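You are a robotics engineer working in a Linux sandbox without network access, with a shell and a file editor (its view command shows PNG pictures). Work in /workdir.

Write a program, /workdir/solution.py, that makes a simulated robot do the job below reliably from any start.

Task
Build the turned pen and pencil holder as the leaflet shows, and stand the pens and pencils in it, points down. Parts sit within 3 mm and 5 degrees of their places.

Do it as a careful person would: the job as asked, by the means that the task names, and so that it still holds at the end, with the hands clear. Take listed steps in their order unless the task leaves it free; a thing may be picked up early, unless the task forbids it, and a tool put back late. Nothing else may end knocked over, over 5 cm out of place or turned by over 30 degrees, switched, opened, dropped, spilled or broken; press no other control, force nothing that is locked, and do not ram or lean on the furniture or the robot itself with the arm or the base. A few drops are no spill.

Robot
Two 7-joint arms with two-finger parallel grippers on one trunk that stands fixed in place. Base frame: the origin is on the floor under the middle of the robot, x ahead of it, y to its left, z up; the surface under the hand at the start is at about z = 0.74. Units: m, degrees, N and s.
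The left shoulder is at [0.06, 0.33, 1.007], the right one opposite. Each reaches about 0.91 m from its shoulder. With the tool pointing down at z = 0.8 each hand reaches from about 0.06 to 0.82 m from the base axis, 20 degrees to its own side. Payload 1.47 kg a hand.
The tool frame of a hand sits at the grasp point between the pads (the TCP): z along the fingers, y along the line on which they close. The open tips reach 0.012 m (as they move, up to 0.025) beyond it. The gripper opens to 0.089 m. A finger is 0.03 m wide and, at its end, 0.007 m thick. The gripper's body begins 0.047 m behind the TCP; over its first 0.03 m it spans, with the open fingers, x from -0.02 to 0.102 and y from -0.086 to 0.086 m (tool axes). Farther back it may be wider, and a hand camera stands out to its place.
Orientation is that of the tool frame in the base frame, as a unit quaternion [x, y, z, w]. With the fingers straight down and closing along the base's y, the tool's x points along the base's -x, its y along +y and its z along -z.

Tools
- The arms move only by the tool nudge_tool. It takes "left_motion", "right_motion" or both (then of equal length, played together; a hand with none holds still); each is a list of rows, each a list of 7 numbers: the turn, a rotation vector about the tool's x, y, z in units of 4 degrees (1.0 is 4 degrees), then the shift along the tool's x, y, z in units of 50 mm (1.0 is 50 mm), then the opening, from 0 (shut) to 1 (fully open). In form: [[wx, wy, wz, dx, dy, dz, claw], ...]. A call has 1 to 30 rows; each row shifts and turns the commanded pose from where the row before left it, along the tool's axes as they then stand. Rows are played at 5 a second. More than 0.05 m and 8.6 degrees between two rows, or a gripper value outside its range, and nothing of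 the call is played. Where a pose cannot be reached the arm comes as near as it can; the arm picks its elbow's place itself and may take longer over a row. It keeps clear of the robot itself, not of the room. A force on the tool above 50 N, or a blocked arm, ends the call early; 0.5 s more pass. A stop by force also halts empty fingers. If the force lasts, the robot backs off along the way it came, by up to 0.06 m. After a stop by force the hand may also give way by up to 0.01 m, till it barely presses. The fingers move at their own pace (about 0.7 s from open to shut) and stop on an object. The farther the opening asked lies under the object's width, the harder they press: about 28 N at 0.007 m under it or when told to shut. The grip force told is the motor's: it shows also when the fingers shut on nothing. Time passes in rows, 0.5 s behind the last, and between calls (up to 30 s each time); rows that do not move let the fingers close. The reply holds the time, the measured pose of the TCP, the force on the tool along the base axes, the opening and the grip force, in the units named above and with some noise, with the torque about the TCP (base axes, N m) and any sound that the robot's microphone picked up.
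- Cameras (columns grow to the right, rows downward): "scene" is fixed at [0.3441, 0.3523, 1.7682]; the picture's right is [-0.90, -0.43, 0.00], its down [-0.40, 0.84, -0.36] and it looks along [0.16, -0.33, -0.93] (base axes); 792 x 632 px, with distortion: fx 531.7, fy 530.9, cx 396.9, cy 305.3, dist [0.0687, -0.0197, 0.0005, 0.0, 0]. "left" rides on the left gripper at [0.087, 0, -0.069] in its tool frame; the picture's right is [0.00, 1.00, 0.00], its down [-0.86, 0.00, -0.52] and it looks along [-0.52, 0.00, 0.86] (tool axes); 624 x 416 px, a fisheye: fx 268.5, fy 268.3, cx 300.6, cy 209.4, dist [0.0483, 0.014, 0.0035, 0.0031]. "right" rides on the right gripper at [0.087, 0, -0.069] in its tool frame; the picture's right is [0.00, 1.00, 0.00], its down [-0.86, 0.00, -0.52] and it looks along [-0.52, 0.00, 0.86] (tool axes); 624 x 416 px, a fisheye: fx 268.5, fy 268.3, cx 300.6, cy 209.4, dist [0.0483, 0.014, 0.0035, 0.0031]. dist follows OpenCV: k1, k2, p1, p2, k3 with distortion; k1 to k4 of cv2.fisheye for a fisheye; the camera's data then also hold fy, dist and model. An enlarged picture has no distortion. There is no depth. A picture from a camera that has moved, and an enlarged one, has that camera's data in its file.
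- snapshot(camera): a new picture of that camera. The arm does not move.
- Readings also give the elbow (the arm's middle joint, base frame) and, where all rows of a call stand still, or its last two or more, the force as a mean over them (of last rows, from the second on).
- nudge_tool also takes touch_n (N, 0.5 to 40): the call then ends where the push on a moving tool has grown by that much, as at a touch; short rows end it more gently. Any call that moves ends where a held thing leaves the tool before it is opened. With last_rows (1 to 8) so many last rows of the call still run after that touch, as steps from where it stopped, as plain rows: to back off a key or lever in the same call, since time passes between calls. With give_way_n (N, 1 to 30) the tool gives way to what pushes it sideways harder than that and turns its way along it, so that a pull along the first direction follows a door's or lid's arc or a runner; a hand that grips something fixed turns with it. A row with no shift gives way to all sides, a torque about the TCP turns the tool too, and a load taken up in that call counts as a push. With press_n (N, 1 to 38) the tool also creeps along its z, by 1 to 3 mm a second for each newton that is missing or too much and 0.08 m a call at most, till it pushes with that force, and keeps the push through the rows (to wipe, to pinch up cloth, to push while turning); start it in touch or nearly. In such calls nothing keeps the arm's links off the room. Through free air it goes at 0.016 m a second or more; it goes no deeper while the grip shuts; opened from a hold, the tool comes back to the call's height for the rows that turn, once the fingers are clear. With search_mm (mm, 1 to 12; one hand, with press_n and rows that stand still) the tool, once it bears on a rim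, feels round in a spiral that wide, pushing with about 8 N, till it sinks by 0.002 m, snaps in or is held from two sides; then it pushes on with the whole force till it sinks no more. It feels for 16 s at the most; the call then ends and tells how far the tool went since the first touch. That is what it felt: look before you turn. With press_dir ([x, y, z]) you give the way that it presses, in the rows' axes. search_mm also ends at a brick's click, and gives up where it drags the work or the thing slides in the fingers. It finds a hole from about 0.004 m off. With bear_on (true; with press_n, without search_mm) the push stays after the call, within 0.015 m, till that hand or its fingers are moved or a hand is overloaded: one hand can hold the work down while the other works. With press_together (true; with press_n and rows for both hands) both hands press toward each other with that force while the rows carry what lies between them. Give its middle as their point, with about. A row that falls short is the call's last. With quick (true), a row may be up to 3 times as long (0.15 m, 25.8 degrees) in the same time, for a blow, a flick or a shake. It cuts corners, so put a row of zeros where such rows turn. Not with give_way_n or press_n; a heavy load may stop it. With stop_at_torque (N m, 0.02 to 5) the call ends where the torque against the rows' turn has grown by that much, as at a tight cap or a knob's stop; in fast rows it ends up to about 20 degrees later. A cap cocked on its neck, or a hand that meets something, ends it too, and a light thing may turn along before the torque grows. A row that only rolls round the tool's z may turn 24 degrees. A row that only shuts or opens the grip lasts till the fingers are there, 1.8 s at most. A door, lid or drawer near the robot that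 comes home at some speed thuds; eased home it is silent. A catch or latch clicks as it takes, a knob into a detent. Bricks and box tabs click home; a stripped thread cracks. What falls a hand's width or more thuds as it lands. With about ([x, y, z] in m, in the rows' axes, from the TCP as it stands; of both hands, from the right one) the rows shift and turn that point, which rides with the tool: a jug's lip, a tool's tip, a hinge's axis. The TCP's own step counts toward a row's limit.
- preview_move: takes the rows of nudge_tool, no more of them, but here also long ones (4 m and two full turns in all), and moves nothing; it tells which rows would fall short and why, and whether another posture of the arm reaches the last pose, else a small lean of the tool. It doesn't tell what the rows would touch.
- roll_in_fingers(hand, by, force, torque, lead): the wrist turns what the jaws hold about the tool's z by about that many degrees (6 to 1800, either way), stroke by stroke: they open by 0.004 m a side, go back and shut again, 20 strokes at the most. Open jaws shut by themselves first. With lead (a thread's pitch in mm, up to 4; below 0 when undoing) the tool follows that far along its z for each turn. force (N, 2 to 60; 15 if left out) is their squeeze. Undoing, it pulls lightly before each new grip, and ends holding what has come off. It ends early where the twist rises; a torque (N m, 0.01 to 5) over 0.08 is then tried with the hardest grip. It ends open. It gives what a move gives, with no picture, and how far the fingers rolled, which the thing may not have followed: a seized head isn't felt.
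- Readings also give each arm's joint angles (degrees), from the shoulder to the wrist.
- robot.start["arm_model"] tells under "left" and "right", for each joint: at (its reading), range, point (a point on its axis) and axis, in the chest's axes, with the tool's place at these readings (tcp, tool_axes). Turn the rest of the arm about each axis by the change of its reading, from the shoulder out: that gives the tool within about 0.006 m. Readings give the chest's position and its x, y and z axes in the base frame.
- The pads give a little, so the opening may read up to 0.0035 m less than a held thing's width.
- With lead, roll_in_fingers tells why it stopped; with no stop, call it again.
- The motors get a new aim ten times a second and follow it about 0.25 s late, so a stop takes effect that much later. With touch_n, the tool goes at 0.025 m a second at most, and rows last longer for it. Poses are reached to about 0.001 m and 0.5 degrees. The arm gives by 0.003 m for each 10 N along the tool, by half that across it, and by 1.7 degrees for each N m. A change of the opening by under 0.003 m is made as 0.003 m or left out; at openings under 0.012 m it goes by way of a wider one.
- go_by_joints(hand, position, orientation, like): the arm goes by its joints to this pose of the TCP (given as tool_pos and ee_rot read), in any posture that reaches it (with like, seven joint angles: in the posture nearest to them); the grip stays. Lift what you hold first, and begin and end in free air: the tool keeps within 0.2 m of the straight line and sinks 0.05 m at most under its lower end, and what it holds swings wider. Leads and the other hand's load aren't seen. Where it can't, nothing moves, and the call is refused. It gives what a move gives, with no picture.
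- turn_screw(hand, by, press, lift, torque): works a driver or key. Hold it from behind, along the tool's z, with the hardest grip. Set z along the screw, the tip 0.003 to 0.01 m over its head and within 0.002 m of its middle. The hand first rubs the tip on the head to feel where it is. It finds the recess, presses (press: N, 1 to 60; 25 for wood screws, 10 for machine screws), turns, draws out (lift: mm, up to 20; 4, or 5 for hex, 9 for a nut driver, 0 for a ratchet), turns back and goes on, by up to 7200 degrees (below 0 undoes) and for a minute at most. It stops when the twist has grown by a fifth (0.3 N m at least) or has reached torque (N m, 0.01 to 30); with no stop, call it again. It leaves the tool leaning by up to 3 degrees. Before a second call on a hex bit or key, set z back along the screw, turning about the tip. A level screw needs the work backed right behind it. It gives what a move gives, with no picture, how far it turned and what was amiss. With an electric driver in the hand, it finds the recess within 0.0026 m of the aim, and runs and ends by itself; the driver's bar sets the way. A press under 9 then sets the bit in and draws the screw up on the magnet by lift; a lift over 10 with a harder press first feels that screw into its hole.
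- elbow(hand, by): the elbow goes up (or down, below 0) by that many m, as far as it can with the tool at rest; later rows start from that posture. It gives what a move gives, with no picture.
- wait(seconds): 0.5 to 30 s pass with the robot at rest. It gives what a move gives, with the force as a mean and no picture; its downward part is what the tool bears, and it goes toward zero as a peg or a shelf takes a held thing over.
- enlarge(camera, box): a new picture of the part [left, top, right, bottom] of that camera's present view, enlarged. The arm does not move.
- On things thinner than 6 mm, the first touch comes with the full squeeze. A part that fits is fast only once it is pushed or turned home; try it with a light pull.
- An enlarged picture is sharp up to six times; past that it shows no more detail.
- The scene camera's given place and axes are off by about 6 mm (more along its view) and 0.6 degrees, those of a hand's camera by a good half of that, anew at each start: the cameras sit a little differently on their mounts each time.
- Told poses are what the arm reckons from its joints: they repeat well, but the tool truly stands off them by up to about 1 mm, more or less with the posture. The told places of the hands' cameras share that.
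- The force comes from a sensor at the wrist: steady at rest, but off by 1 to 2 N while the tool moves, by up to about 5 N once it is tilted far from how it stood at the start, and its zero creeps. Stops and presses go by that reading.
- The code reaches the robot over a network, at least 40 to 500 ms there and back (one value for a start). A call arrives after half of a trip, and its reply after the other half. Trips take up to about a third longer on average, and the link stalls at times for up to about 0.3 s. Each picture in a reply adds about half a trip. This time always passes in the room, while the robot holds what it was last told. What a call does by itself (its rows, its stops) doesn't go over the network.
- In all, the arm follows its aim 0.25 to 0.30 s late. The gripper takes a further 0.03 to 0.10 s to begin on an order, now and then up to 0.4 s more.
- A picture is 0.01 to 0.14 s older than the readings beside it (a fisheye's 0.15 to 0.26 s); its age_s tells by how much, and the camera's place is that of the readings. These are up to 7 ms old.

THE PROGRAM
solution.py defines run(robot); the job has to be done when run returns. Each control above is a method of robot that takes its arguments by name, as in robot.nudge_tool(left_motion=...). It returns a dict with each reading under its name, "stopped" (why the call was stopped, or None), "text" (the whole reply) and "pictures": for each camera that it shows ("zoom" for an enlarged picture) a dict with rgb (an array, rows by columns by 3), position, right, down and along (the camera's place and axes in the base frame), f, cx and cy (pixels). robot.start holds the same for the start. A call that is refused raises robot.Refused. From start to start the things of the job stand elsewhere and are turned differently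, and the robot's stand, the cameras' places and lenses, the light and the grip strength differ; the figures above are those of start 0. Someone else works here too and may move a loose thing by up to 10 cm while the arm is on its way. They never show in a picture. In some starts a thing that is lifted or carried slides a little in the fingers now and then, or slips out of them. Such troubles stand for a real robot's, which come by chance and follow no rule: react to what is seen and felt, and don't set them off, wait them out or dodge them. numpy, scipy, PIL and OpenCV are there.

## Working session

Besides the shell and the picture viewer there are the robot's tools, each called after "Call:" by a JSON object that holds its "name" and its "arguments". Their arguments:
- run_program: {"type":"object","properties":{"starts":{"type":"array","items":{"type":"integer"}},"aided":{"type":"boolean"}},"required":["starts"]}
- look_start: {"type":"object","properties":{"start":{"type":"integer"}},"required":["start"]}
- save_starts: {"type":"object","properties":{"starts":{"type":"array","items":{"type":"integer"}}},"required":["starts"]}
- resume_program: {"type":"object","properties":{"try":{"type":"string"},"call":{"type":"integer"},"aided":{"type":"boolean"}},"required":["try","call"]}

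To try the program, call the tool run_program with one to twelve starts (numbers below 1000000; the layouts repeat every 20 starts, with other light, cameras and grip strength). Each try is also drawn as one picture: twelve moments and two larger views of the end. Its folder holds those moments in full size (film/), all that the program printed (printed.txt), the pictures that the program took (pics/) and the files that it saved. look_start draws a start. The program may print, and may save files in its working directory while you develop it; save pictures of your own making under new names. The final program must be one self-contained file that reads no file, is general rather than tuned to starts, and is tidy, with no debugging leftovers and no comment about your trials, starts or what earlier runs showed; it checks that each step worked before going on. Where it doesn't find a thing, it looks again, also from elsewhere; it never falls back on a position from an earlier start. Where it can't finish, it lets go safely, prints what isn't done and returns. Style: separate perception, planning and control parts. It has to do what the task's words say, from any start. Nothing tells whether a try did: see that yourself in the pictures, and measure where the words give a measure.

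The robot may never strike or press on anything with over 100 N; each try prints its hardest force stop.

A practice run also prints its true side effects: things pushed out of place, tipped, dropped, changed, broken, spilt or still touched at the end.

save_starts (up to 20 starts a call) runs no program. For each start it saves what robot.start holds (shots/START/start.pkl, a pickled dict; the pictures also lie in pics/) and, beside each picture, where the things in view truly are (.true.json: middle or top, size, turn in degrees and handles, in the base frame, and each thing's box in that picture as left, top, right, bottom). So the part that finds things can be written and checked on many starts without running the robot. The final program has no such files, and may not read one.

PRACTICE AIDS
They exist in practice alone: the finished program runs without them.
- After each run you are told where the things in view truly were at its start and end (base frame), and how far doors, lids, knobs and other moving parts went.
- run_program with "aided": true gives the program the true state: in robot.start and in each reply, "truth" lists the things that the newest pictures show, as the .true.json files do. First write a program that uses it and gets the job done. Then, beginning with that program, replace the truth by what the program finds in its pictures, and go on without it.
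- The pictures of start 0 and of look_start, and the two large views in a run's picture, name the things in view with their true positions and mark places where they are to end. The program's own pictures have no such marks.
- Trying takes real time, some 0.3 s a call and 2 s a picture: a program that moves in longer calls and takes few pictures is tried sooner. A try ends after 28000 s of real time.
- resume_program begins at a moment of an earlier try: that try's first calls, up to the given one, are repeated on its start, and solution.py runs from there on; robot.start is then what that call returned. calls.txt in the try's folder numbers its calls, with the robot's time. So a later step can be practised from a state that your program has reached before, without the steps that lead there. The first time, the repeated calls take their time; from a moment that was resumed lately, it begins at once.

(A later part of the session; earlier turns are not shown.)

```bash
cd /workdir && cat src/20_perception*
```

```text
# ======================================================================================================================
# Perception
# ======================================================================================================================

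def sample(image, pixels):
    """The image's values at these places, interpolated."""
    flat = np.asarray(pixels, np.float32).reshape(-1, 2)
    padded = np.pad(flat, ((0, -len(flat) % 256 + 256), (0, 0))).reshape(-1, 256, 2)
    values = cv2.remap(image, padded, None, cv2.INTER_LINEAR, borderMode=cv2.BORDER_REPLICATE)
    return values.reshape(-1, *image.shape[2:])[:len(flat)].reshape(pixels.shape[:-1] + image.shape[2:])


def camera_pose(picture):
    axes = np.array([picture["right"], picture["down"], picture["along"]], float).T
    return Pose(picture["position"], Rotation.from_matrix(axes).as_matrix())


class Lens:
    """A hand camera's fisheye, or the plain perspective of an enlarged picture."""

    def __init__(self, picture):
        self.focal = np.array([picture["f"], picture.get("fy", picture["f"])], float)
        self.centre = np.array([picture["cx"], picture["cy"]], float)
        self.size = np.array(np.shape(picture["rgb"])[1::-1])
        self.fisheye = [*picture["dist"][::-1], 1] if picture.get("model") == "fisheye" else None

    def project(self, points):
        across, depth = points[..., :2], points[..., 2:]
        if self.fisheye is None:
            return across / np.maximum(depth, MM) * self.focal + self.centre
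        angle = np.arctan2(np.linalg.norm(across, axis=-1, keepdims=True), depth)
        return unit(across) * angle * np.polyval(self.fisheye, angle ** 2) * self.focal + self.centre


class View:
    """A picture, the camera's pose, and the solids known to stand in the way."""

    def __init__(self, picture, pose, blockers=()):
        self.lens, self.pose, self.blockers = Lens(picture), pose, list(blockers)
        self.rgb = cv2.GaussianBlur(np.asarray(picture["rgb"], np.float32), (0, 0), 0.7)

    def change_frame(self, frame):
        """From now on the view takes and gives places in this frame."""
        self.pose = frame.inverse() @ self.pose
        self.blockers = [(shape, frame.inverse() @ pose) for shape, pose in self.blockers]

    def project(self, points):
        return self.lens.project(self.pose.inverse()(points))

    def shows(self, pixels):
        return ((pixels > 4) & (pixels < self.lens.size - 5)).all(-1)

    def pixels_per_mm(self, point):
        return self.lens.focal[0] * MM / np.linalg.norm(point - self.pose.p)


# ---- Fitting a model's edges to the edges in pictures ----------------------------------------------------------------

@dataclass
class Fit:
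    pose: Pose
    quality: float   # share of the model's edges that the pictures bear out, weighted by contrast
    count: int       # of the edge points in view


def edge_candidates(view, points, tangents, bright_side, pivot, reach):
    """For each model point, the strongest edges across it within reach (mm).

    Returns how the point moves across its edge with the six motions of the model (mm per m or radian),
    the edges' offsets (mm), their weights and the size of a pixel (mm)."""
    pixels = view.project(points)
    shown = view.shows(pixels)
    points, tangents, bright_side, pixels = points[shown], tangents[shown], bright_side[shown], pixels[shown]
    scale = view.pixels_per_mm(points.mean(0) if len(points) else pivot)
    along = unit(view.project(points + 1e-4 * tangents) - pixels)
    across = np.stack([along[:, 1], -along[:, 0]], 1)
    steps = np.arange(-1, 2) if not len(points) else np.arange(-int(reach * scale) - 6, int(reach * scale) + 7)
    strip = pixels[:, None, None] + steps[:, None, None] * across[:, None, None] + np.linspace(-3, 3, 5)[:, None] * along[:, None, None]
    colours = sample(view.rgb, strip).mean(2)
    change = colours[:, 2:] - colours[:, :-2]
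    slope = np.linalg.norm(change, axis=2)
    before, at, after = slope[:, :-2], slope[:, 1:-1], slope[:, 2:]
    wanted = (at >= before) & (at > after) & (change[:, 1:-1].sum(2) * bright_side[:, None] >= 0)
    contrast = np.where(wanted, at / (np.linalg.norm(colours[:, 2:-2], axis=2) + 30), 0)
    offsets = steps[2:-2] + np.clip((before - after) / np.minimum(2 * (before - 2 * at + after), -1e-6), -1, 1)
    best = np.argsort(-contrast, 1)[:, :8]
    contrast, offsets = np.take_along_axis(contrast, best, 1), np.take_along_axis(offsets, best, 1)
    shift = np.stack([((view.project(points + 1e-4 * axis) - pixels) * across).sum(1) / 1e-4 for axis in (X, Y, Z)], 1)
    motion = np.hstack([shift, np.cross(points - pivot, shift)])
    return motion / scale, offsets / scale, contrast / (contrast + 0.06), np.full(len(points), 1 / scale)


def best_motion(motion, offsets, weights, pixel, spread, reach):
    """The motion within the spread that lays most model points on edges: a random search that narrows down."""
    rng = np.random.default_rng(0)
    trials = rng.uniform(-1, 1, (2500, 6)) * spread
    trials[0] = 0
    bins = np.linspace(-reach, reach, 241)
    for share in (0.12, 0.06, 0.03, 0.015):
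        width = np.maximum(0.8 * share * reach, np.maximum(0.25, 0.7 * pixel))[:, None, None]
        support = (weights[:, :, None] * np.exp(-0.5 * ((bins - offsets[:, :, None]) / width) ** 2)).max(1)
        index = np.clip((trials @ motion.T + reach) / (bins[1] - bins[0]) + 0.5, 0, len(bins) - 1).astype(int)
        leaders = trials[np.argsort(-support[np.arange(len(motion)), index].mean(1))[:25]]
        trials = np.concatenate([leaders, np.repeat(leaders, 30, 0) + rng.normal(size=(750, 6)) * spread * share])
    return leaders[0]


def align(views, edges, pose, shift, twist=(0, 0, 0), pivot=(0, 0, 0), search=True):
    """Moves a model by about shift (mm) and twist (degrees, about the pivot) until its edges lie on those in the views.

    edges(view, pose) gives the model's points, tangents and bright sides (0 where unknown)."""
    spread = np.r_[np.broadcast_to(shift, 3) * MM, np.radians(np.broadcast_to(twist, 3))]
    travelled, fit = np.zeros(6), Fit(pose, 0.0, 0)

    def candidates(reach):
        found = [edge_candidates(view, *edges(view, pose), pose(pivot), reach) for view in views]
        found = [f for f in found if len(f[0])]
        return [np.concatenate(column) for column in zip(*found)] if sum(len(f[0]) for f in found) >= 15 else None

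    def moved(step):
        about, rotation = pose(pivot), Rotation.from_rotvec(step[3:]).as_matrix()
        return Pose(rotation @ (pose.p - about) + about + step[:3], rotation @ pose.R)

    for share in (1, 0.35) if search else ():
        reach = share * (1.3 * spread[:3].max() / MM + 60 * spread[3:].max()) + 1
        found = candidates(reach)
        if found is None:
            return fit
        step = best_motion(*found, share * spread, reach)
        pose, travelled = moved(step), travelled + step
    for tolerance in (0.4, 0.25, 0.25):
        found = candidates(1.0)
        if found is None:
            return fit
        motion, offsets, weights, pixel = found
        width, step, scaled = np.maximum(tolerance, 0.7 * pixel), np.zeros(6), motion * spread
        for _ in range(6):
            errors = offsets - (motion @ step)[:, None]
            support = weights * np.exp(-0.5 * (errors / width[:, None]) ** 2)
            error, support = errors[np.arange(len(errors)), support.argmax(1)], support.max(1)
            weight = support / (2 * width) ** 2
            pull = scaled.T @ (weight * error) - (travelled + step) / np.maximum(spread, 1e-12)
            step += spread * np.linalg.solve((scaled.T * weight) @ scaled + np.eye(6), pull)
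        pose, travelled = moved(step), travelled + step
    return Fit(pose, float(support.mean()), len(support))


def locate(views, shape, pose, shift, twist=(0, 0, 0), pivot=None, search=True):
    """Fits a shape that is thought to be near this pose."""
    def edges(view, place):
        points, tangents = shape.edges(place, view.pose.p, view.blockers)
        return points, tangents, np.zeros(len(points))

    return align(views, edges, pose, shift, twist, shape.middle * MM if pivot is None else pivot, search)


def refine(views, kind, pose, shift):
    """Fits a part that is thought to be within shift mm of this pose. It counts as tilted only if that fits better."""
    swivel = 6 if kind.period or pose.lean > 10 else 0
    slack = 1.5 if kind.slender or pose.lean > 0.5 else 0
    fit = locate(views, kind.shape, pose, (shift, shift, 3), (slack, slack, swivel))
    askew = locate(views, kind.shape, pose, (shift, shift, 8), (7, 7, swivel))
    fit = askew if askew.quality > fit.quality + 0.03 else fit
    return fit if kind.period else replace(fit, pose=Pose(fit.pose.p, pose.R).aimed(fit.pose.R[:, 2]))


def fit_load(view, kind, pose, pinched):
    """Fits a part held at the pinched point, in a level frame whose y is the line on which the fingers close.

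    It counts as having slid down, or turned between the pads, only if that fits clearly better."""
    pivot, roll = pose.inverse()(pinched), 4 if kind.period else 0.3
    fit = locate([view], kind.shape, pose, 0.7, (0.3, 0.3, roll), pivot)
    for shift, twist, margin in [((0.7, 0.7, 10), 0.3, 0.04), ((0.7, 0.7, 3), 7, 0.03), ((8, 0.7, 12), 14, 0.08)]:
        again = locate([view], kind.shape, fit.pose, shift, (0.3, twist, roll), pivot)
        fit = again if again.quality > fit.quality + margin else fit
    return fit


def calibrate_mount(mount, shots):
    """The camera's true pose in the tool frame, from pictures of the fingers given as (picture, opening)."""
    outlines = {View(picture, mount): Gripper(opening).silhouette() for picture, opening in shots}

    def edges(view, pose):
        points, tangents, bright_side = outlines[view]
        return pose(points), tangents @ pose.R.T, bright_side

    fit = align(outlines, edges, Pose(), 12, pivot=mount.p)
    fit = align(outlines, edges, fit.pose, 3, 0.3, pivot=mount.p, search=False)
    return Fit(fit.pose.inverse() @ mount, fit.quality, fit.count)


# ---- Finding things on the table by their colours --------------------------------------------------------------------

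def likeness(material, rgb, table_colour):
    """From 0 to 1, how well each colour suits the material. A negative saturation is an upper limit."""
    level = np.log(rgb + 8) - np.log(np.float32(table_colour) + 8)
    red, blue, brightness = level[..., 0] - level[..., 1], level[..., 2] - level[..., 1], level.mean(-1)
    hue = np.exp(-0.5 * (wrap(np.degrees(np.arctan2(blue, red)) - material.hue) / material.hue_width) ** 2)
    saturation = np.clip(0.5 + 1.5 * (np.hypot(red, blue) - abs(material.saturation)) / material.saturation, 0, 1)
    darkest, brightest = material.brightness
    return hue * saturation * np.clip(0.5 + np.minimum(brightness - darkest, brightest - brightness) / material.blur, 0, 1)


class TableMap:
    """Wide views laid over each other in level planes, in which each material's places can be searched."""
    CELL, ORIGIN, CELLS = 2.5, np.array([0.18, -0.68]), (340, 560)
    REACHABLE = (0.28, -0.65), (1.0, 0.65)

    def __init__(self, views):
        self.views = views
        self.grid = np.stack(np.meshgrid(*map(np.arange, self.CELLS), indexing="ij"), -1) * self.CELL * MM + self.ORIGIN
        self.masks = [self.free_pixels(view) for view in views]
        self.table_colours = [self.table_colour(view, mask) for view, mask in zip(views, self.masks)]
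        self.planes, self.images = {}, {}

    @staticmethod
    def free_pixels(view):
        """1 where the view shows the room, 0 on the own hand and outside the lens's circle."""
        mask = np.zeros(view.rgb.shape[:2], np.float32)
        cv2.circle(mask, np.round(view.lens.centre).astype(int), int(1.15 * view.lens.focal[0]), 1, -1)
        gripper, tool = view.blockers[0]
        for corners in gripper.corners[:11]:
            cv2.fillConvexPoly(mask, cv2.convexHull(view.project(tool(corners * MM)).astype(np.int32)), 0)
        return cv2.erode(mask, np.ones((7, 7), np.uint8), borderValue=0)

    @staticmethod
    def table_colour(view, mask):
        points = np.pad(lattice((0.35, -0.35), (0.8, 0.45), 0.01), ((0, 0), (0, 1)), constant_values=TABLE)
        pixels = view.project(points)
        free = sample(mask, pixels) > 0.5
        return np.median(sample(view.rgb, pixels[free]) if free.sum() > 50 else view.rgb[mask > 0], 0)

    def plane(self, height):
        return np.dstack([self.grid, np.full(self.CELLS, TABLE + height * MM)])

    def likenesses(self, material):
        if material not in self.images:
            self.images[material] = [likeness(material, v.rgb, c) for v, c in zip(self.views, self.table_colours)]
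        return self.images[material]

    def layer(self, material, height):
        """How much the plane at this height (mm) over the table looks like the material."""
        if height not in self.planes:
            points, self.planes[height] = self.plane(height), []
            for view, mask in zip(self.views, self.masks):
                pixels = view.project(points).astype(np.float32)
                steepness = np.maximum(unit(view.pose.p - points)[..., 2], 0).astype(np.float32)
                self.planes[height].append((pixels, sample(mask, pixels) * steepness ** 2))
        plane = self.planes[height]
        total = sum(sample(image, pixels) * weight for image, (pixels, weight) in zip(self.likenesses(material), plane))
        return total / (sum(weight for _, weight in plane) + 0.05)

    def search(self, pattern, yaws=(0,), count=1, apart=30, near=None):
        """The best places, as (score, pose), for a pattern of (material, height, points, weight).

        They lie at least apart mm from each other and, if near is given as (point, mm), that close to the point."""
        layers = [self.layer(material, height) for material, height, _, _ in pattern]
        best, best_yaw = np.full(self.CELLS, -np.inf, np.float32), np.zeros(self.CELLS)
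        for yaw in yaws:
            score = 0
            for layer, (_, _, points, weight) in zip(layers, pattern):
                cells = np.round(points[:, :2] @ turn(Z, yaw)[:2, :2].T / self.CELL).astype(int)
                half = np.abs(cells).max()
                kernel = np.zeros((2 * half + 1,) * 2, np.float32)
                np.add.at(kernel, tuple((cells + half).T), weight / len(cells))
                score = score + cv2.filter2D(layer, -1, kernel, borderType=cv2.BORDER_CONSTANT)
            best_yaw[score > best] = yaw
            best = np.maximum(best, score)
        if near is not None:
            best[np.linalg.norm(self.grid - near[0][:2], axis=-1) > near[1] * MM] = -np.inf
        places = []
        for _ in range(count):
            cell = np.unravel_index(best.argmax(), self.CELLS)
            places.append((float(best[cell]), upright([*self.grid[cell], TABLE], best_yaw[cell])))
            best[np.linalg.norm(self.grid - self.grid[cell], axis=-1) < apart * MM] = -np.inf
        return places

    def unexplained(self, material, things):
        """For each view, the material's likeness and a mask, both cleared where one of the things has that colour."""
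        images = []
        for view, mask, image in zip(self.views, self.masks, self.likenesses(material)):
            mask = mask.copy()
            for thing in things:
                hull = cv2.convexHull(view.project(thing.pose(thing.kind.shape.outline * MM)).astype(np.int32))
                covered = cv2.fillConvexPoly(np.zeros(mask.shape, np.uint8), hull, 1)
                margin = 9 if thing.kind.slender else 5
                cv2.polylines(covered, [hull], True, 1, int(2 * margin * view.pixels_per_mm(thing.pose.p)) + 1)
                if thing.kind.material in (material, PAPER) or image[covered > 0].sum() > 0.12 * covered.sum():
                    mask[covered > 0] = 0
            images.append(np.dstack([image * mask, mask]))
        return images

    def search_fallen(self, kind, things, last_seen):
        """The best place for a part in any attitude, apart from these things: its score and the poses that may fit there.

        A random search that keeps the best pose for each direction of the axis, and prefers places near the last known one."""
        shape, rng, images = kind.shape, np.random.default_rng(0), self.unexplained(kind.material, things)
        centre = Z * shape.body[:, 2].mean()
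        around = np.r_[shape.body + 16 * Y, shape.body - 16 * Y] if kind.slender else circle(shape.radius + 13, centre[2], count=16)[0]
        directions = np.concatenate([unit(circle(np.sin(lean), np.cos(lean), count=int(1 + 15 * np.sin(lean)))[0])
                                     for lean in np.radians((0, 22, 45, 67, 90))])

        def colour(points):
            total = sum(sample(image, view.project(points)) for view, image in zip(self.views, images))
            return total[..., 0] / (total[..., 1] + 0.5)

        def placed(points, middles, axes):
            level = unit(np.cross(Z, axes))
            return middles[:, None] + (points - centre) * MM @ np.stack([np.cross(level, axes), level, axes], 1)

        def leaders(middles, axes):
            downward = np.c_[np.hypot(axes[:, 0], axes[:, 1]), -axes[:, 2]]
            resting = TABLE + (downward @ (shape.profile - centre[1:]).T).max(1) * MM
            middles = np.c_[np.clip(middles[:, :2], *self.REACHABLE), np.maximum(middles[:, 2], resting)]
            inside, outside = (colour(placed(points, middles, axes)).mean(1) for points in (shape.body, around))
            unlikely = middles[:, 2] - resting + 0.4 * np.linalg.norm(middles[:, :2] - last_seen[:2], axis=1)
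            order = np.argsort(outside - inside + unlikely)
            best = order[np.sort(np.unique(np.abs(axes[order] @ directions.T).argmax(1), return_index=True)[1])]
            return (inside - outside)[best], middles[best], axes[best]

        cells = np.concatenate([self.plane(height).reshape(-1, 3) for height in (5, 25, 60, 110)])
        weights = (colour(cells).astype(float) + 1e-3) ** 3 * np.exp(-np.linalg.norm(cells[:, :2] - last_seen[:2], axis=1) / 0.2)
        seeds = cells[rng.choice(len(cells), 9000, p=weights / weights.sum())]
        axes = unit(rng.normal(size=seeds.shape) * (1, 1, 0.3 if kind.slender else 2))
        offsets = placed(shape.body, 0 * seeds, axes)[np.arange(len(seeds)), rng.integers(len(shape.body), size=len(seeds))]
        scores, middles, axes = leaders(seeds - offsets, axes)
        for step in (0.012, 0.009, 0.007, 0.005, 0.003, 0.002, 0.001):
            parents = np.r_[:len(scores), np.minimum(rng.geometric(0.12, 2000), len(scores)) - 1]
            noise = rng.normal(size=(2, len(parents), 3)) * step * (np.arange(len(parents)) >= len(scores))[:, None]
            scores, middles, axes = leaders(middles[parents] + noise[0], unit(axes[parents] + noise[1] / (0.8 * shape.extent * MM)))
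        rivals, poses = (np.linalg.norm(middles - middles[0], axis=1) < 0.025) & (scores > scores[0] - 0.2), []
        for middle, axis in zip(middles[rivals], axes[rivals]):
            if all(abs(axis @ pose.R[:, 2]) < np.cos(np.radians(14)) for pose in poses):
                poses.append(Pose(middle - axis * centre[2] * MM).aimed(axis))
        return float(scores[0]), poses[:2 if kind.slender else 8]


def annulus(inner, outer):
    points = lattice((-outer, -outer), (outer, outer), 1.25)
    radius = np.linalg.norm(points, axis=1)
    return points[(radius >= inner) & (radius <= outer)]


def standing_pattern(kind):
    """Where a thing that stands upright shows its material, and where it doesn't."""
    shape, material, height = kind.shape, kind.material, kind.shape.height
    if kind is LEAFLET:
        across = np.linspace(-1, 1, 170) * shape.HALF_WIDTH
        sides = [(material, z, shape.at(np.array([-1, 1]) * (shape.HALF_WIDTH + out), z), weight)
                 for z in (35, 65) for out, weight in [(-7, 0.5), (10, -0.5)]]
        return [(material, 0, shape.at(across, 0) + X * back, weight) for back, weight in [(5, 1.5), (-9, -1.5)]] + sides
    if kind is RACK:
        around = lattice((-140, -42), (140, 42), 2.5)
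        inside, outside = (np.abs(around) < shape.HALF[:2] - 3).all(1), (np.abs(around) > shape.HALF[:2] + 5).any(1)
        return [(material, 50, around[inside], 1), (material, 50, around[outside], -0.8)]
    if kind is BASE:
        return [(material, 16, shape.contour(inset, 0)[0], weight) for inset, weight in [(5, 0.6), (25, 0.4), (-8, -0.8)]]
    if kind is TOP:
        return [(material, 16, annulus(28, 37), 0.7), (MAPLE, 35, annulus(0, 5), 0.3), (material, 16, annulus(44, 50), -0.7)]
    if kind is DISH:
        return [(material, 23, annulus(0, 27), 1), (material, 23, annulus(33, 39), -1)]
    if kind.slender:
        shaft = [(material, z, points, weight) for z in (65, 95, 120, 140)
                 for points, weight in [(annulus(0, 2), 0.25), (annulus(12, 16), -0.25)]]
        return shaft + [(RACK.material, 50, annulus(10, 20), 0.25)]
    return [(material, height, annulus(33, 39), 1), (material, height, annulus(45, 51), -0.7),
            (material, 16, annulus(0, 12), 0.15 if kind is FOOT else -0.3)]


def upside_down(shape, pose):
    return pose @ Pose(Z * 2 * shape.body[:, 2].mean() * MM, turn(X, 180))


def recognise(views, kind, pose, may_be_upset):
    """Fits a part that rests flat on the table at about this pose, turned in any way its pattern leaves open."""
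    yaws = {BASE: (0, 180), TOP: range(0, 120, 15)}.get(kind, (0,))
    starts = [pose @ upright((0, 0, 0), yaw) for yaw in yaws]
    if may_be_upset and not kind.period:
        starts.append(pose @ Pose(Z * kind.shape.height * MM, turn(X, 180)))
    fits = [(locate(views, kind.shape, start, (8, 8, 1.5), (0, 0, 9 if kind.period else 0)), start.p[2]) for start in starts]
    return max(fits, key=lambda entry: entry[0].quality - 0.025 * abs(entry[0].pose.p[2] - entry[1]) / MM)[0]


def recognise_fallen(views, kind, poses):
    """Fits a part that is at about one of these poses, or the other way up."""
    shape, twist = kind.shape, 6 if kind.slender else 12
    if kind.slender:
        variants = [Pose(Z * along * MM) for along in (-16, -8, 0, 8)]
    else:
        variants = [upright((0, 0, 0), yaw) for yaw in range(0, kind.period or 1, 24)]
    starts = [start @ variant for pose in poses for start in (pose, upside_down(shape, pose)) for variant in variants]
    fits = sorted((locate(views, shape, start, 8, twist) for start in starts), key=lambda fit: -fit.quality)
    again = [locate(views, shape, fit.pose, 6 * share, twist * share) for fit in fits[:4] for share in (1, 0.4)]
    return max(fits[:1] + again, key=lambda fit: fit.quality)
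```

```bash
cd /workdir && head -c 29000 src/30_planning*
```

```text
# ======================================================================================================================
# Planning
# ======================================================================================================================

HOVER = 0.05   # from this far over a station the hand looks before it goes down
SEAT, MOVE, HAND_OVER = "seat", "move", "hand over"


@dataclass(eq=False)
class Thing:
    kind: Kind
    pose: Pose
    placed: bool = False

    @property
    def middle(self):
        return self.pose(self.kind.shape.middle * MM)

    @property
    def stands(self):
        return self.pose.lean < 40


class World:
    """What is known of the things on the table."""

    def __init__(self):
        self.things, self.last_seen = [], {}
        self.current = False   # no longer, once something may have moved unseen

    def lose(self, thing, place):
        self.things.remove(thing)
        self.last_seen[thing.kind] = place

    def all(self, kind, placed=None):
        return [t for t in self.things if t.kind is kind and placed in (None, t.placed)]

    def one(self, kind, placed=None):
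        return next(iter(self.all(kind, placed)), None)

    @contextmanager
    def supposing(self, things):
        """Lets plans be made as if these things were there."""
        real, self.things = self.things, things
        try:
            yield
        finally:
            self.things = real

    def missing(self):
        return [kind for kind in (BASE, *dict.fromkeys(STEPS)) if len(self.all(kind)) < max(STEPS.count(kind), 1)]

    def undone(self):
        return [kind for step, kind in enumerate(STEPS) if STEPS[:step].count(kind) >= len(self.all(kind, placed=True))]

    def occupied(self, place):
        return any(level_distance(t.middle, place) < 0.05 for t in self.things if not t.kind.slender)

    def can_be(self, kind, pose):
        """Whether a part can rest at this pose: neither within another thing nor in mid-air."""
        points, shape = pose(kind.shape.body * MM), kind.shape
        for thing in self.things:
            local = thing.pose.inverse()(points) / MM
            shaft = np.hypot(local[:, 0], local[:, 1]) < 10 if kind.slender and thing.kind.slender else False
            if np.mean(thing.kind.shape.contains(local) | shaft) > 0.35:
                return False
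        gaps = np.linalg.norm(self.spheres()[:, None, :3] - points, axis=2)
        borne = pose.p[2] - shape.depth(pose) < TABLE + 0.012 or gaps.min(initial=np.inf) < 0.02
        return borne and not (kind.slender and pose.lean > 135)

    def solids(self, *without):
        return [(t.kind.shape, t.pose) for t in self.things if t not in without]

    def spheres(self, *without):
        found = [np.c_[pose(shape.spheres()[:, :3] * MM), shape.spheres()[:, 3] * MM] for shape, pose in self.solids(*without)]
        return np.concatenate([np.zeros((0, 4)), *found])

    def support(self, kind):
        """The thing that a part of this kind is set into, if it is in place."""
        below = TOP if kind.slender else BASE if kind in (FOOT, DISH) else STACK[STACK.index(kind) - 1]
        return self.one(below, placed=True)

    def seats(self, kind):
        """The free places where a part of this kind belongs, by the present pose of its support.

        The play in the joints is used to bring the stack over its foot and the top's holes into line with the base."""
        support, base = self.support(kind), self.one(BASE)
        if support is None:
            return []
        axis = base.pose(X * BASE.shape.BIG[0] * MM)
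        if kind.slender:
            ideal = upright([*axis[:2], support.pose.p[2]], support.pose.yaw - wrap(support.pose.yaw - base.pose.yaw, TOP.period))
            holes = [np.array([*centre, TOP.shape.FACE]) * MM for centre, _ in TOP.shape.holes[kind is PENCIL::2]]
            mouths = [drawn(support.pose(hole), ideal(hole), 2 * MM) for hole in holes]
            return [upright(mouth - Z * HOLDER_DEPTH * MM) for mouth in mouths
                    if all(level_distance(mouth, t.middle) > 0.015 for t in self.all(kind, placed=True))]
        along = {FOOT: BASE.shape.BIG[0], DISH: BASE.shape.SMALL[0]}.get(kind, 0)
        place = support.pose(np.array([along, 0, support.kind.shape.height]) * MM) - Z * kind.shoulder * MM
        return [upright(drawn(place, axis, 0.7 * MM) if kind in STACK else place, base.pose.yaw)]

    def nearest_seat(self, kind, pose):
        """The seat next to this pose, turned like it as far as the part's symmetry allows."""
        seat = min(self.seats(kind), key=lambda seat: level_distance(seat.p, pose.p))
        return upright(seat.p, pose.yaw - (wrap(pose.yaw - seat.yaw, kind.period) if kind.period else 0))

    def is_seated(self, thing):
        kind, pose = thing.kind, thing.pose
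        if not self.seats(kind):
            return False
        seat = self.nearest_seat(kind, pose)
        if kind.slender:
            at_mouth = pose(Z * HOLDER_DEPTH * MM)
            return level_distance(at_mouth, seat.p) < 8 * MM and abs(pose.p[2] - seat.p[2]) < 8 * MM and pose.lean < 8
        return np.linalg.norm(pose.p - seat.p) < 2.5 * MM and pose.angle_to(seat) < (3.5 if kind.period else 2.5)

    def move_assembly(self, member, pose):
        """Takes a new pose for one member of the holder; the others go along."""
        swing = wrap(pose.yaw - member.pose.yaw) if member.kind is BASE else 0
        change = upright(pose.p, swing) @ Pose(-member.pose.p)
        for thing in self.things:
            if thing.placed:
                thing.pose = change @ thing.pose
        member.pose = pose

    def free_spots(self, thing):
        """Places on the table with room for the thing and the hand, the handiest first."""
        spots = np.pad(lattice((0.40, -0.20), (0.66, 0.36), 0.025), ((0, 0), (0, 1)), constant_values=TABLE)
        room = np.linalg.norm(spots[:, None, :2] - self.spheres(thing)[:, :2], axis=2).min(1) - thing.kind.shape.extent * MM
        order = np.argsort(np.linalg.norm(spots[:, :2] - (0.5, 0), axis=1) - 4 * np.minimum(room, 0.08))
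        chosen = []
        for spot in spots[order][room[order] > 0.015]:
            if all(level_distance(spot, other) > 0.09 for other in chosen):
                chosen.append(spot)
        return chosen[:4]


class Arm:
    """An arm's kinematics, for many poses at once. Joint angles are in radians."""
    EASY_POSTURE = np.radians((0, 0, 0, 120, 0, 40, 0))
    LINK_RADIUS = 0.045

    def __init__(self, start, hand):
        model, chest = start["arm_model"][hand], Pose(start["chest position"], np.array(start["chest axes"]).T)
        self.zero, self.limits = np.radians(model["at"]), np.radians(model["range"])
        self.points, self.axes = chest(model["point"]), unit(np.array(model["axis"]) @ chest.R.T)
        self.tool = chest @ Pose(model["tcp"], Rotation.from_matrix(np.array(model["tool_axes"]).T).as_matrix())
        self.shoulder = self.points[1]

    def forward(self, angles):
        """The tools' places and orientations, and the joints' places and axes."""
        rotation, shift, points, axes = np.tile(np.eye(3), (len(angles), 1, 1)), np.zeros((len(angles), 3)), [], []
        for point, axis, angle in zip(self.points, self.axes, (angles - self.zero).T):
            points.append(rotation @ point + shift)
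            axes.append(rotation @ axis)
            rotation = rotation @ Rotation.from_rotvec(angle[:, None] * axis).as_matrix()
            shift = points[-1] - rotation @ point
        return rotation @ self.tool.p + shift, rotation @ self.tool.R, np.stack(points, 1), np.stack(axes, 1)

    def tools(self, angles):
        return [Pose(place, rotation) for place, rotation in zip(*self.forward(angles)[:2])]

    def links(self, angles):
        """Points along the wrist and the forearm, which bends out to one side of the wrist."""
        place, rotation, joints, axes = self.forward(angles)
        wrist, aside = joints[:, 4], 0.075 * axes[:, 5]
        back = axes[:, 4] * np.sign(((joints[:, 3] - wrist) * axes[:, 4]).sum(1, keepdims=True))
        corners = [place - 0.25 * rotation[:, :, 2], wrist, wrist + aside, wrist + aside + 0.05 * back, wrist + 0.17 * back,
                   wrist + 0.33 * back]
        return np.concatenate([np.linspace(a, b, 4, endpoint=False, axis=1) for a, b in zip(corners, corners[1:])], 1)

    def easy_postures(self, places, turns):
        """Postures that face these places, with the last joint rolled to suit the orientations."""
        angles = np.tile(self.EASY_POSTURE, (len(places), 1))
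        angles[:, 0] = np.arctan2(*(places - self.shoulder).T[1::-1])
        _, rotation, _, axes = self.forward(angles)
        rest = rotation.transpose(0, 2, 1) @ turns
        roll = np.arctan2(rest[:, 1, 0] - rest[:, 0, 1], rest[:, 0, 0] + rest[:, 1, 1])
        angles[:, 6] = roll * np.sign((axes[:, 6] * rotation[:, :, 2]).sum(1))
        return angles

    def solve(self, tools, near=None):
        """Joint angles for these tool poses near the given or the easy postures, and whether each pose is met."""
        places, turns = np.array([t.p for t in tools]), np.array([t.R for t in tools])
        angles = near = self.easy_postures(places, turns) if near is None else near
        for step in range(40):
            place, rotation, points, axes = self.forward(angles)
            error = np.hstack([places - place, 0.25 * Rotation.from_matrix(turns @ rotation.transpose(0, 2, 1)).as_rotvec()])
            rates = np.concatenate([np.cross(axes, place[:, None] - points), 0.25 * axes], 2)
            inverse = rates @ np.linalg.inv(rates.transpose(0, 2, 1) @ rates + 2e-4 * np.eye(6))
            relax = (near - angles) * [0, 0, 0.3, 0, 0.1, 0, 0] * (step < 28)
            change = relax + np.einsum("nij,nj->ni", inverse, error - np.einsum("nij,ni->nj", rates, relax))
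            angles = np.clip(angles + change / np.maximum(1, np.abs(change).max(1, keepdims=True) / 0.3), *self.limits.T)
        return angles, np.linalg.norm(error, axis=1) < MM

    def strain(self, tools):
        """For each tool pose a cost that grows toward the arm's limits and singular postures, and the links' points."""
        angles, met = self.solve(tools)
        margin = np.degrees(np.minimum(angles - self.limits[:, 0], self.limits[:, 1] - angles).min(1))
        elbow, wrist = np.degrees(angles[:, 3]), np.degrees(np.abs(angles[:, 5]))
        cost = (np.maximum(0, 25 - margin) / 10) ** 2 + (np.maximum(0, np.abs(elbow - 88) - 47) / 12) ** 2 + np.maximum(0, 15 - wrist) / 5
        return np.where(met & (margin > 4), cost, np.inf), self.links(angles)


# ---- Grips -----------------------------------------------------------------------------------------------------------

@dataclass
class Grip:
    """A way to hold a part: its pose in the tool frame, its width between the pads (mm) and how awkward that is."""
    pose: Pose
    width: float
    cost: float = 0.0

    @property
    def opening(self):
        """Of the fingers on their way down to the part."""
        return min(self.width + (12 if self.width < 12 else 18), Gripper.FULL_OPENING)

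    @property
    def release(self):
        """The opening at which the fingers let go of it."""
        return min(self.width + (6 if self.width < 12 else 10), Gripper.FULL_OPENING)


def leaning_tool(azimuth, tilt):
    """The orientation of a tool that points down and leans its tip toward the azimuth, its camera on that side."""
    return turn(Z, azimuth) @ turn(Y, -tilt) @ np.diag([1.0, -1.0, -1.0])


def pinch(part, width, height, tilt, cost):
    """The grip on a part at this pose in which the tilted pads pinch the z axis from this height (mm) up."""
    orientation, side, slope = leaning_tool(0, tilt), np.copysign(1, tilt), np.radians(abs(tilt))
    short_of_axis = min(Gripper.HALF_PAD * np.cos(slope), 3 / max(np.tan(slope), 0.01))
    corner = orientation @ [-side * Gripper.HALF_PAD, 0, Gripper.tip_at(width)]
    tool = Pose((np.array([-side * short_of_axis, 0, height]) - corner) * MM, orientation)
    return Grip(tool.inverse() @ part, width, cost)


def centred(pose):
    """The pose in the tool frame that a part at this one takes when the pads close on it."""
    return Pose(pose.p * (1, 0, 1), pose.R).aimed(unit(pose.R[:, 2] * (1, 0, 1)))


def standing_grips(kind, least_tilt=5):
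    tilts = range(10, 36, 5) if kind.slender else range(-20 if kind is DISH else least_tilt, 60, 5)
    yaws = np.arange(0, kind.period, 12) if kind.period else (0,)
    return [pinch(upright((0, 0, 0), yaw), kind.width, kind.grip_height, tilt, ((tilt - 20) / 15) ** 2) for tilt in tilts for yaw in yaws]


def lying_grips(kind, places, tilts, height=2):
    """Grips on a lying pen at these distances (mm) from its point, the camera toward either end."""
    def lying(place, yaw):
        return upright((0, 0, 0), yaw) @ Pose(np.array([place, 0, kind.shape.radius]) * MM, turn(Y, -90))

    return [pinch(lying(place, yaw), kind.width, height, tilt, (tilt / 20) ** 2 + ((place - places[0]) / 25) ** 2 + yaw / 90)
            for place in places for tilt in tilts for yaw in (0, 180)]


def moving_grips(thing):
    """Grips with which a thing can be brought to one of its resting poses."""
    kind, shape = thing.kind, thing.kind.shape
    if kind.slender:
        if thing.stands:
            return lying_grips(kind, (kind.girth - 8,), (35, 45, 55), height=-3)
        return lying_grips(kind, (75, 25, 50, 105, 130), (-20, 0, 20, 40))
    if thing.stands:
        return standing_grips(kind, least_tilt=-25)
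    if thing.pose.lean < 130:
        part, height = Pose(X * kind.girth * MM, turn(Y, -90)), -7
    else:
        part, height = Pose(Z * shape.height * MM, turn(Y, 180)), max(shape.height - kind.girth - 9, 2)
    grips = [pinch(part, 2 * shape.radius, height, tilt, 0) for tilt in range(30, 61, 5)]
    return grips + standing_grips(kind) * (thing.pose.lean < 75)


def attitudes(kind, pose):
    """The poses in which a part looks as it does at this one."""
    return [pose @ upright((0, 0, 0), yaw) for yaw in np.arange(0, 360, kind.period or 10)]


def resting_poses(thing, spot):
    """Poses at this spot from which the thing is easier to take. One that is upside down is left to fall upright."""
    shape, lean = thing.kind.shape, thing.pose.lean
    lean = 90 if thing.kind.slender else 0 if lean < 130 else 75
    azimuths = range(-30, 31, 10) if thing.kind.slender else range(0, 360, 10)
    poses = [tipped(shape, spot, azimuth, lean) for azimuth in azimuths]
    return [pose.shifted(Z * (TABLE + shape.depth(pose) - pose.p[2] + lift * MM)) for lift in (0, 4, 8) for pose in poses]


# ---- Stations and routes ---------------------------------------------------------------------------------------------

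def clearance(tool, gripper, spheres, load=None):
    """The gap (mm) between the hand, with its load given as (shape, pose in the tool frame), and the obstacles."""
    near = spheres[np.linalg.norm(spheres[:, :3] - tool(-0.06 * Z), axis=1) < 0.27]
    points, radii = tool.inverse()(near[:, :3]) / MM, near[:, 3] / MM
    gaps = gripper.distance(points)
    if load is not None:
        shape, grip = load
        local = grip.inverse()(points * MM) / MM - shape.height / 2 * Z
        outside = np.stack([np.hypot(local[:, 0], local[:, 1]) - shape.radius, np.abs(local[:, 2]) - shape.height / 2], 1)
        gaps = np.minimum(gaps, np.linalg.norm(np.maximum(outside, 0), axis=1) + np.minimum(outside.max(1), 0))
    heights = (tool(gripper.corners * MM)[..., 2].min(1) - TABLE) / MM
    return min((gaps - radii).min(initial=np.inf), heights[2:].min(), np.inf if heights[:2].min() > 0 else 0)


def link_clearance(links, spheres):
    """The gap (mm) between the arm's links and the obstacles, or whatever else may lie on the table."""
    tall = spheres[spheres[:, 2] > links[:, 2].min() - 0.09]
    gaps = np.linalg.norm(links[:, None] - tall[:, :3], axis=2) - tall[:, 3]
    return (gaps.min(initial=links[:, 2].min() - TABLE - 0.045) - Arm.LINK_RADIUS) / MM


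@dataclass
class Station:
    """A tool pose at which a part is taken or set down, reached from above."""
    tool: Pose
    cost: float


@dataclass
class Plan:
    cost: float
    thing: Thing
    hand: str
    grip: Grip
    station: Station
    purpose: str   # SEAT, MOVE or HAND_OVER
    targets: list = ()


class Planner:
    CARRY_GAP = 15.0
    LOWEST_CARRY = 0.055   # clears any loose part on the table, also one that has been moved meanwhile
    MEETING_POINT, DRAW_BACK = (0.48, 0.0), 0.1   # of the hands, when one passes a pen to the other
    DETOUR_COST = 7.0

    def __init__(self, start, world):
        self.arms, self.world = {hand: Arm(start, hand) for hand in HANDS}, world
        self.failed = []   # plans that went wrong

    def dislike(self, hand, tool):
        """The cost of trying again what has gone wrong before."""
        return sum(6 * np.exp(-(np.linalg.norm(tool.p - plan.station.tool.p) / 0.03) ** 2 - (tool.angle_to(plan.station.tool) / 20) ** 2)
                   for plan in self.failed if plan.hand == hand)

    def stations(self, hand, thing, grips, poses, rise, opening, beside=()):
        """For each grip, the best station with the thing at one of these poses; None if there is none.

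        The arm must also reach the pose rise higher. Contact with the things listed in beside is expected."""
        arm, options, best = self.arms[hand], [], [None] * len(grips)
        lowest = min(pose.p[2] for pose in poses)
        for (index, grip), pose in itertools.product(enumerate(grips), poses):
            tool = pose @ grip.pose.inverse()
            swing = np.radians(heading(np.cross(Z, tool.R[:, 1])) - heading(pose.p - arm.shoulder))
            if tool.lean > 80 and abs(tool.R[2, 1]) < 0.5:
                options.append((index, tool, 3.5 * (1 - np.cos(swing)) + (tool.R[2, 1] / 0.15) ** 2 + (pose.p[2] - lowest) / 0.008))
        if not options:
            return best
        low, links = arm.strain([tool for _, tool, _ in options])
        high, _ = arm.strain([tool.shifted(Z * rise) for _, tool, _ in options])
        spheres, gripper = self.world.spheres(thing, *beside), Gripper(opening)
        for k in np.argsort(np.maximum(low, high) + [option[2] for option in options]):
            index, tool, cost = options[k]
            cost += max(low[k], high[k])
            if not np.isfinite(cost) or (best[index] and best[index].cost <= cost):
                continue
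            gap = min(clearance(tool.shifted(Z * up), gripper, spheres) for up in (0, 0.02, 0.05))
            link_gap = link_clearance(links[k], spheres)
            cost += (max(0, 9 - gap) / 3.5) ** 2 + (max(0, 30 - link_gap) / 12) ** 2
            if gap > 1.5 and link_gap > 10 and (best[index] is None or cost < best[index].cost):
                best[index] = Station(tool, cost)
        return best

    def rise(self, thing, pose):
        """How far a thing at this pose must be lifted to be clear of all that stands round it."""
        shape, spheres = thing.kind.shape, self.world.spheres(thing)
        reach = shape.radius if pose.lean < 40 else shape.extent
        close = np.linalg.norm(spheres[:, :2] - pose(shape.middle * MM)[:2], axis=1) < (reach + 25) * MM
        return (spheres[close, 2] + spheres[close, 3]).max(initial=TABLE) + self.CARRY_GAP * MM - pose.p[2] + shape.depth(pose)

    def settings(self, hand, thing, grips, targets):
        """For each grip, the best station for setting the thing down at one of the targets."""
        beside = [self.world.support(thing.kind)] if thing.kind in STACK[1:] else []
        rise = max(self.rise(thing, targets[0]) + 0.01, HOVER)
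        return self.stations(hand, thing, grips, targets, rise, grips[0].release, beside)

    def seat_targets(self, kind):
        """The poses at which a part may be let go on its seat. Pens may be left to slide the last bit."""
        lifts = (2, 11, 20, 29) if kind.slender else (0,)
        return [pose.shifted(Z * lift * MM) for lift in lifts for seat in self.world.seats(kind) for pose in attitudes(kind, seat)]

    def takings(self, hand, thing, grips):
        """The grips with which this hand can take the thing, as (cost, grip, station)."""
        kind, shoulder = thing.kind, self.arms[hand].shoulder
        if level_distance(thing.middle, shoulder) > 0.97:
            return []
        on_holder = kind in STACK[1:] and thing.pose.p[2] > TABLE + 0.03 and self.world.support(kind)
        rise = max(self.rise(thing, thing.pose), self.LOWEST_CARRY + 0.015)
        stations = self.stations(hand, thing, grips, attitudes(kind, thing.pose), rise, grips[0].opening, [on_holder])
        across = max(0, -np.sign(shoulder[1]) * thing.middle[1] - 0.1) / 0.1
        return [(grip.cost + station.cost + across ** 2 + self.dislike(hand, station.tool), grip, station)
                for grip, station in zip(grips, stations) if station]

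    def transfer(self, thing, grips, targets, purpose, hands=HANDS):
        """The best plan for taking the thing to one of the targets, or None."""
        plans = []
        for hand in hands:
            takings = self.takings(hand, thing, grips)
            settings = self.settings(hand, thing, [grip for _, grip, _ in takings], targets) if takings else []
            plans += [Plan(cost + setting.cost, thing, hand, grip, station, purpose, targets)
                      for (cost, grip, station), setting in zip(takings, settings) if setting]
        return min(plans, key=lambda plan: plan.cost, default=None)

    def direct(self, thing, hands=HANDS):
        """A plan for taking a standing thing to its seat, or None."""
        return self.transfer(thing, standing_grips(thing.kind), self.seat_targets(thing.kind), SEAT, hands) if thing.stands else None

    def detour(self, thing):
        """A plan for moving the thing to a handy place on the table, or None."""
        plans = (self.transfer(thing, moving_grips(thing), resting_poses(thing, spot), MOVE) for spot in self.world.free_spots(thing))
        return next(filter(None, plans), None)

    def offering(self, hand, thing, grip):
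        """The tool pose at which this hand holds a pen upright from its own side, clear of all other things; or None."""
        arm, spheres, gripper = self.arms[hand], self.world.spheres(thing), Gripper(grip.release)
        swing = -95 * np.sign(arm.shoulder[1]) - heading(grip.pose.R[2])
        for height in np.arange(0.12, 0.36, 0.04):
            tool = upright((*self.MEETING_POINT, TABLE + height), swing) @ grip.pose.inverse()
            tools = [tool @ Pose(-Z * back) for back in np.linspace(0, self.DRAW_BACK, 3)]
            strain, links = arm.strain(tools)
            gaps = [clearance(tool, gripper, spheres, (thing.kind.shape, grip.pose)) for tool in tools]
            if strain.max() < 5 and min(*gaps, *(link_clearance(points, spheres) for points in links)) > 30:
                return tool
        return None

    def take_over(self, thing, giver, tool):
        """A plan for the other hand to take a pen from the giver's, which is at this pose, to its seat; or None."""
        with self.world.supposing(self.world.things + [Thing(HAND, tool)]):
            return self.direct(thing, [other_hand(giver)])

    def hand_over(self, thing):
        """A plan for picking up a fallen pen and holding it upright for the other hand, or None."""
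        grips = lying_grips(thing.kind, (50, 30, 75), (-20, 0, 20, 40))
        plans = [Plan(cost, thing, hand, grip, station, HAND_OVER) for hand in HANDS for cost, grip, station in self.takings(hand, thing, grips)]
        for plan in sorted(plans, key=lambda plan: plan.cost):
            tool = self.offering(plan.hand, thing, plan.grip)
            if tool:
                held = Thing(thing.kind, tool @ plan.grip.pose)
                with self.world.supposing([held if t is thing else t for t in self.world.things]):
                    if self.take_over(held, plan.hand, tool):
                        return plan
        return None

    def plan(self, thing):
        """The next move that brings the thing toward its seat, or None."""
        if thing.kind.slender and not thing.stands:
            return self.hand_over(thing) or self.detour(thing)
        direct = self.direct(thing)
        if direct and (direct.cost < self.DETOUR_COST or thing.kind.slender):
            return direct
        detour = self.detour(thing)
        if not (direct and detour):
            return direct or detour
        moved = Thing(thing.kind, detour.targets[0])
        with self.world.supposing([moved if t is thing else t for t in self.world.things]):
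            onward = self.direct(moved)
        return detour if onward and detour.cost + onward.cost + 3 < direct.cost else direct

    def make_way(self, thing):
        """A plan for laying aside one of the standing pens that keep the arm from the thing; None if that doesn't help."""
        pens = [t for t in self.world.things if t.kind.slender and t.stands and not t.placed and t is not thing]
        pens.sort(key=lambda pen: level_distance(pen.middle, thing.middle))
        for count in range(1, len(pens) + 1):
            with self.world.supposing([t for t in self.world.things if t not in pens[:count]]):
                helps = self.plan(thing)
            if helps:
                return next(filter(None, map(self.detour, pens[:count])), None)
        return None

    def clear_heights(self, poses, links, opening, thing, grip):
        """Heights for the tool along these poses that rise only once, and only as far as the things on the way demand."""
        spheres, gripper = self.world.spheres(thing), Gripper(opening)
        load, gap = ((thing.kind.shape, grip.pose), self.CARRY_GAP) if thing else (None, 2 * self.CARRY_GAP)
        heights = []
        for pose, points, z in zip(poses, links, np.linspace(poses[0].p[2], poses[-1].p[2], len(poses))):
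            points, pose = points - pose.p, Pose([*pose.p[:2], z], pose.R)
            lowest = pose(gripper.corners * MM)[..., 2].min()
            if thing:
                lowest = min(lowest, (pose @ grip.pose).p[2] - thing.kind.shape.depth(pose @ grip.pose))
            pose = pose.shifted(Z * max(TABLE + self.LOWEST_CARRY - lowest, 0))
            while (clearance(pose, gripper, spheres, load) < gap or link_clearance(points + pose.p, spheres) < 25) and pose.p[2] < 1.3:
                pose = pose.shifted(Z * 0.006)
            heights.append(pose.p[2])
        heights = np.minimum(np.maximum.accumulate(heights), np.maximum.accumulate(heights[::-1])[::-1])
        return [heights[max(k - 1, 0):k + 2].max() for k in range(len(poses))]

    def route(self, hand, posture, goal, opening, thing=None, grip=None):
        """Legs, as (tool pose, posture), that lead from the present posture to the goal over the things on the way."""
        arm = self.arms[hand]
        final = arm.solve([goal])[0][0]
        sweep = np.linspace(posture, final, int(np.abs(final - posture).max() / np.radians(2)) + 2)
        poses = arm.tools(sweep)
        heights = self.clear_heights(poses, arm.links(sweep), opening, thing, grip)
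        raised = [Pose([*pose.p[:2], z], pose.R) for pose, z in zip(poses, heights)]
        up, down = ([a.toward(b, share) for share in np.linspace(0, 1, 8)] for a, b in [(poses[0], raised[0]), (raised[-1], goal)])
        postures = arm.solve(up + raised + down, np.concatenate([[posture] * 8, sweep, [final] * 8]))[0]
        ends, longest = [0], np.radians(12 if thing else 25)
        for k in range(2, len(postures)):
            between, chord = postures[ends[-1]:k] - postures[ends[-1]], postures[k] - postures[ends[-1]]
            bend = np.linalg.norm(between - np.outer(between @ unit(chord), unit(chord)), axis=1).max()
            if bend > np.radians(0.6 if thing else 1.5) or np.abs(chord).max() > longest:
                ends.append(k - 1)
        tools = arm.tools(postures)
        return [(tools[k], postures[k]) for k in ends[1:]] + [(goal, postures[-1])]
```

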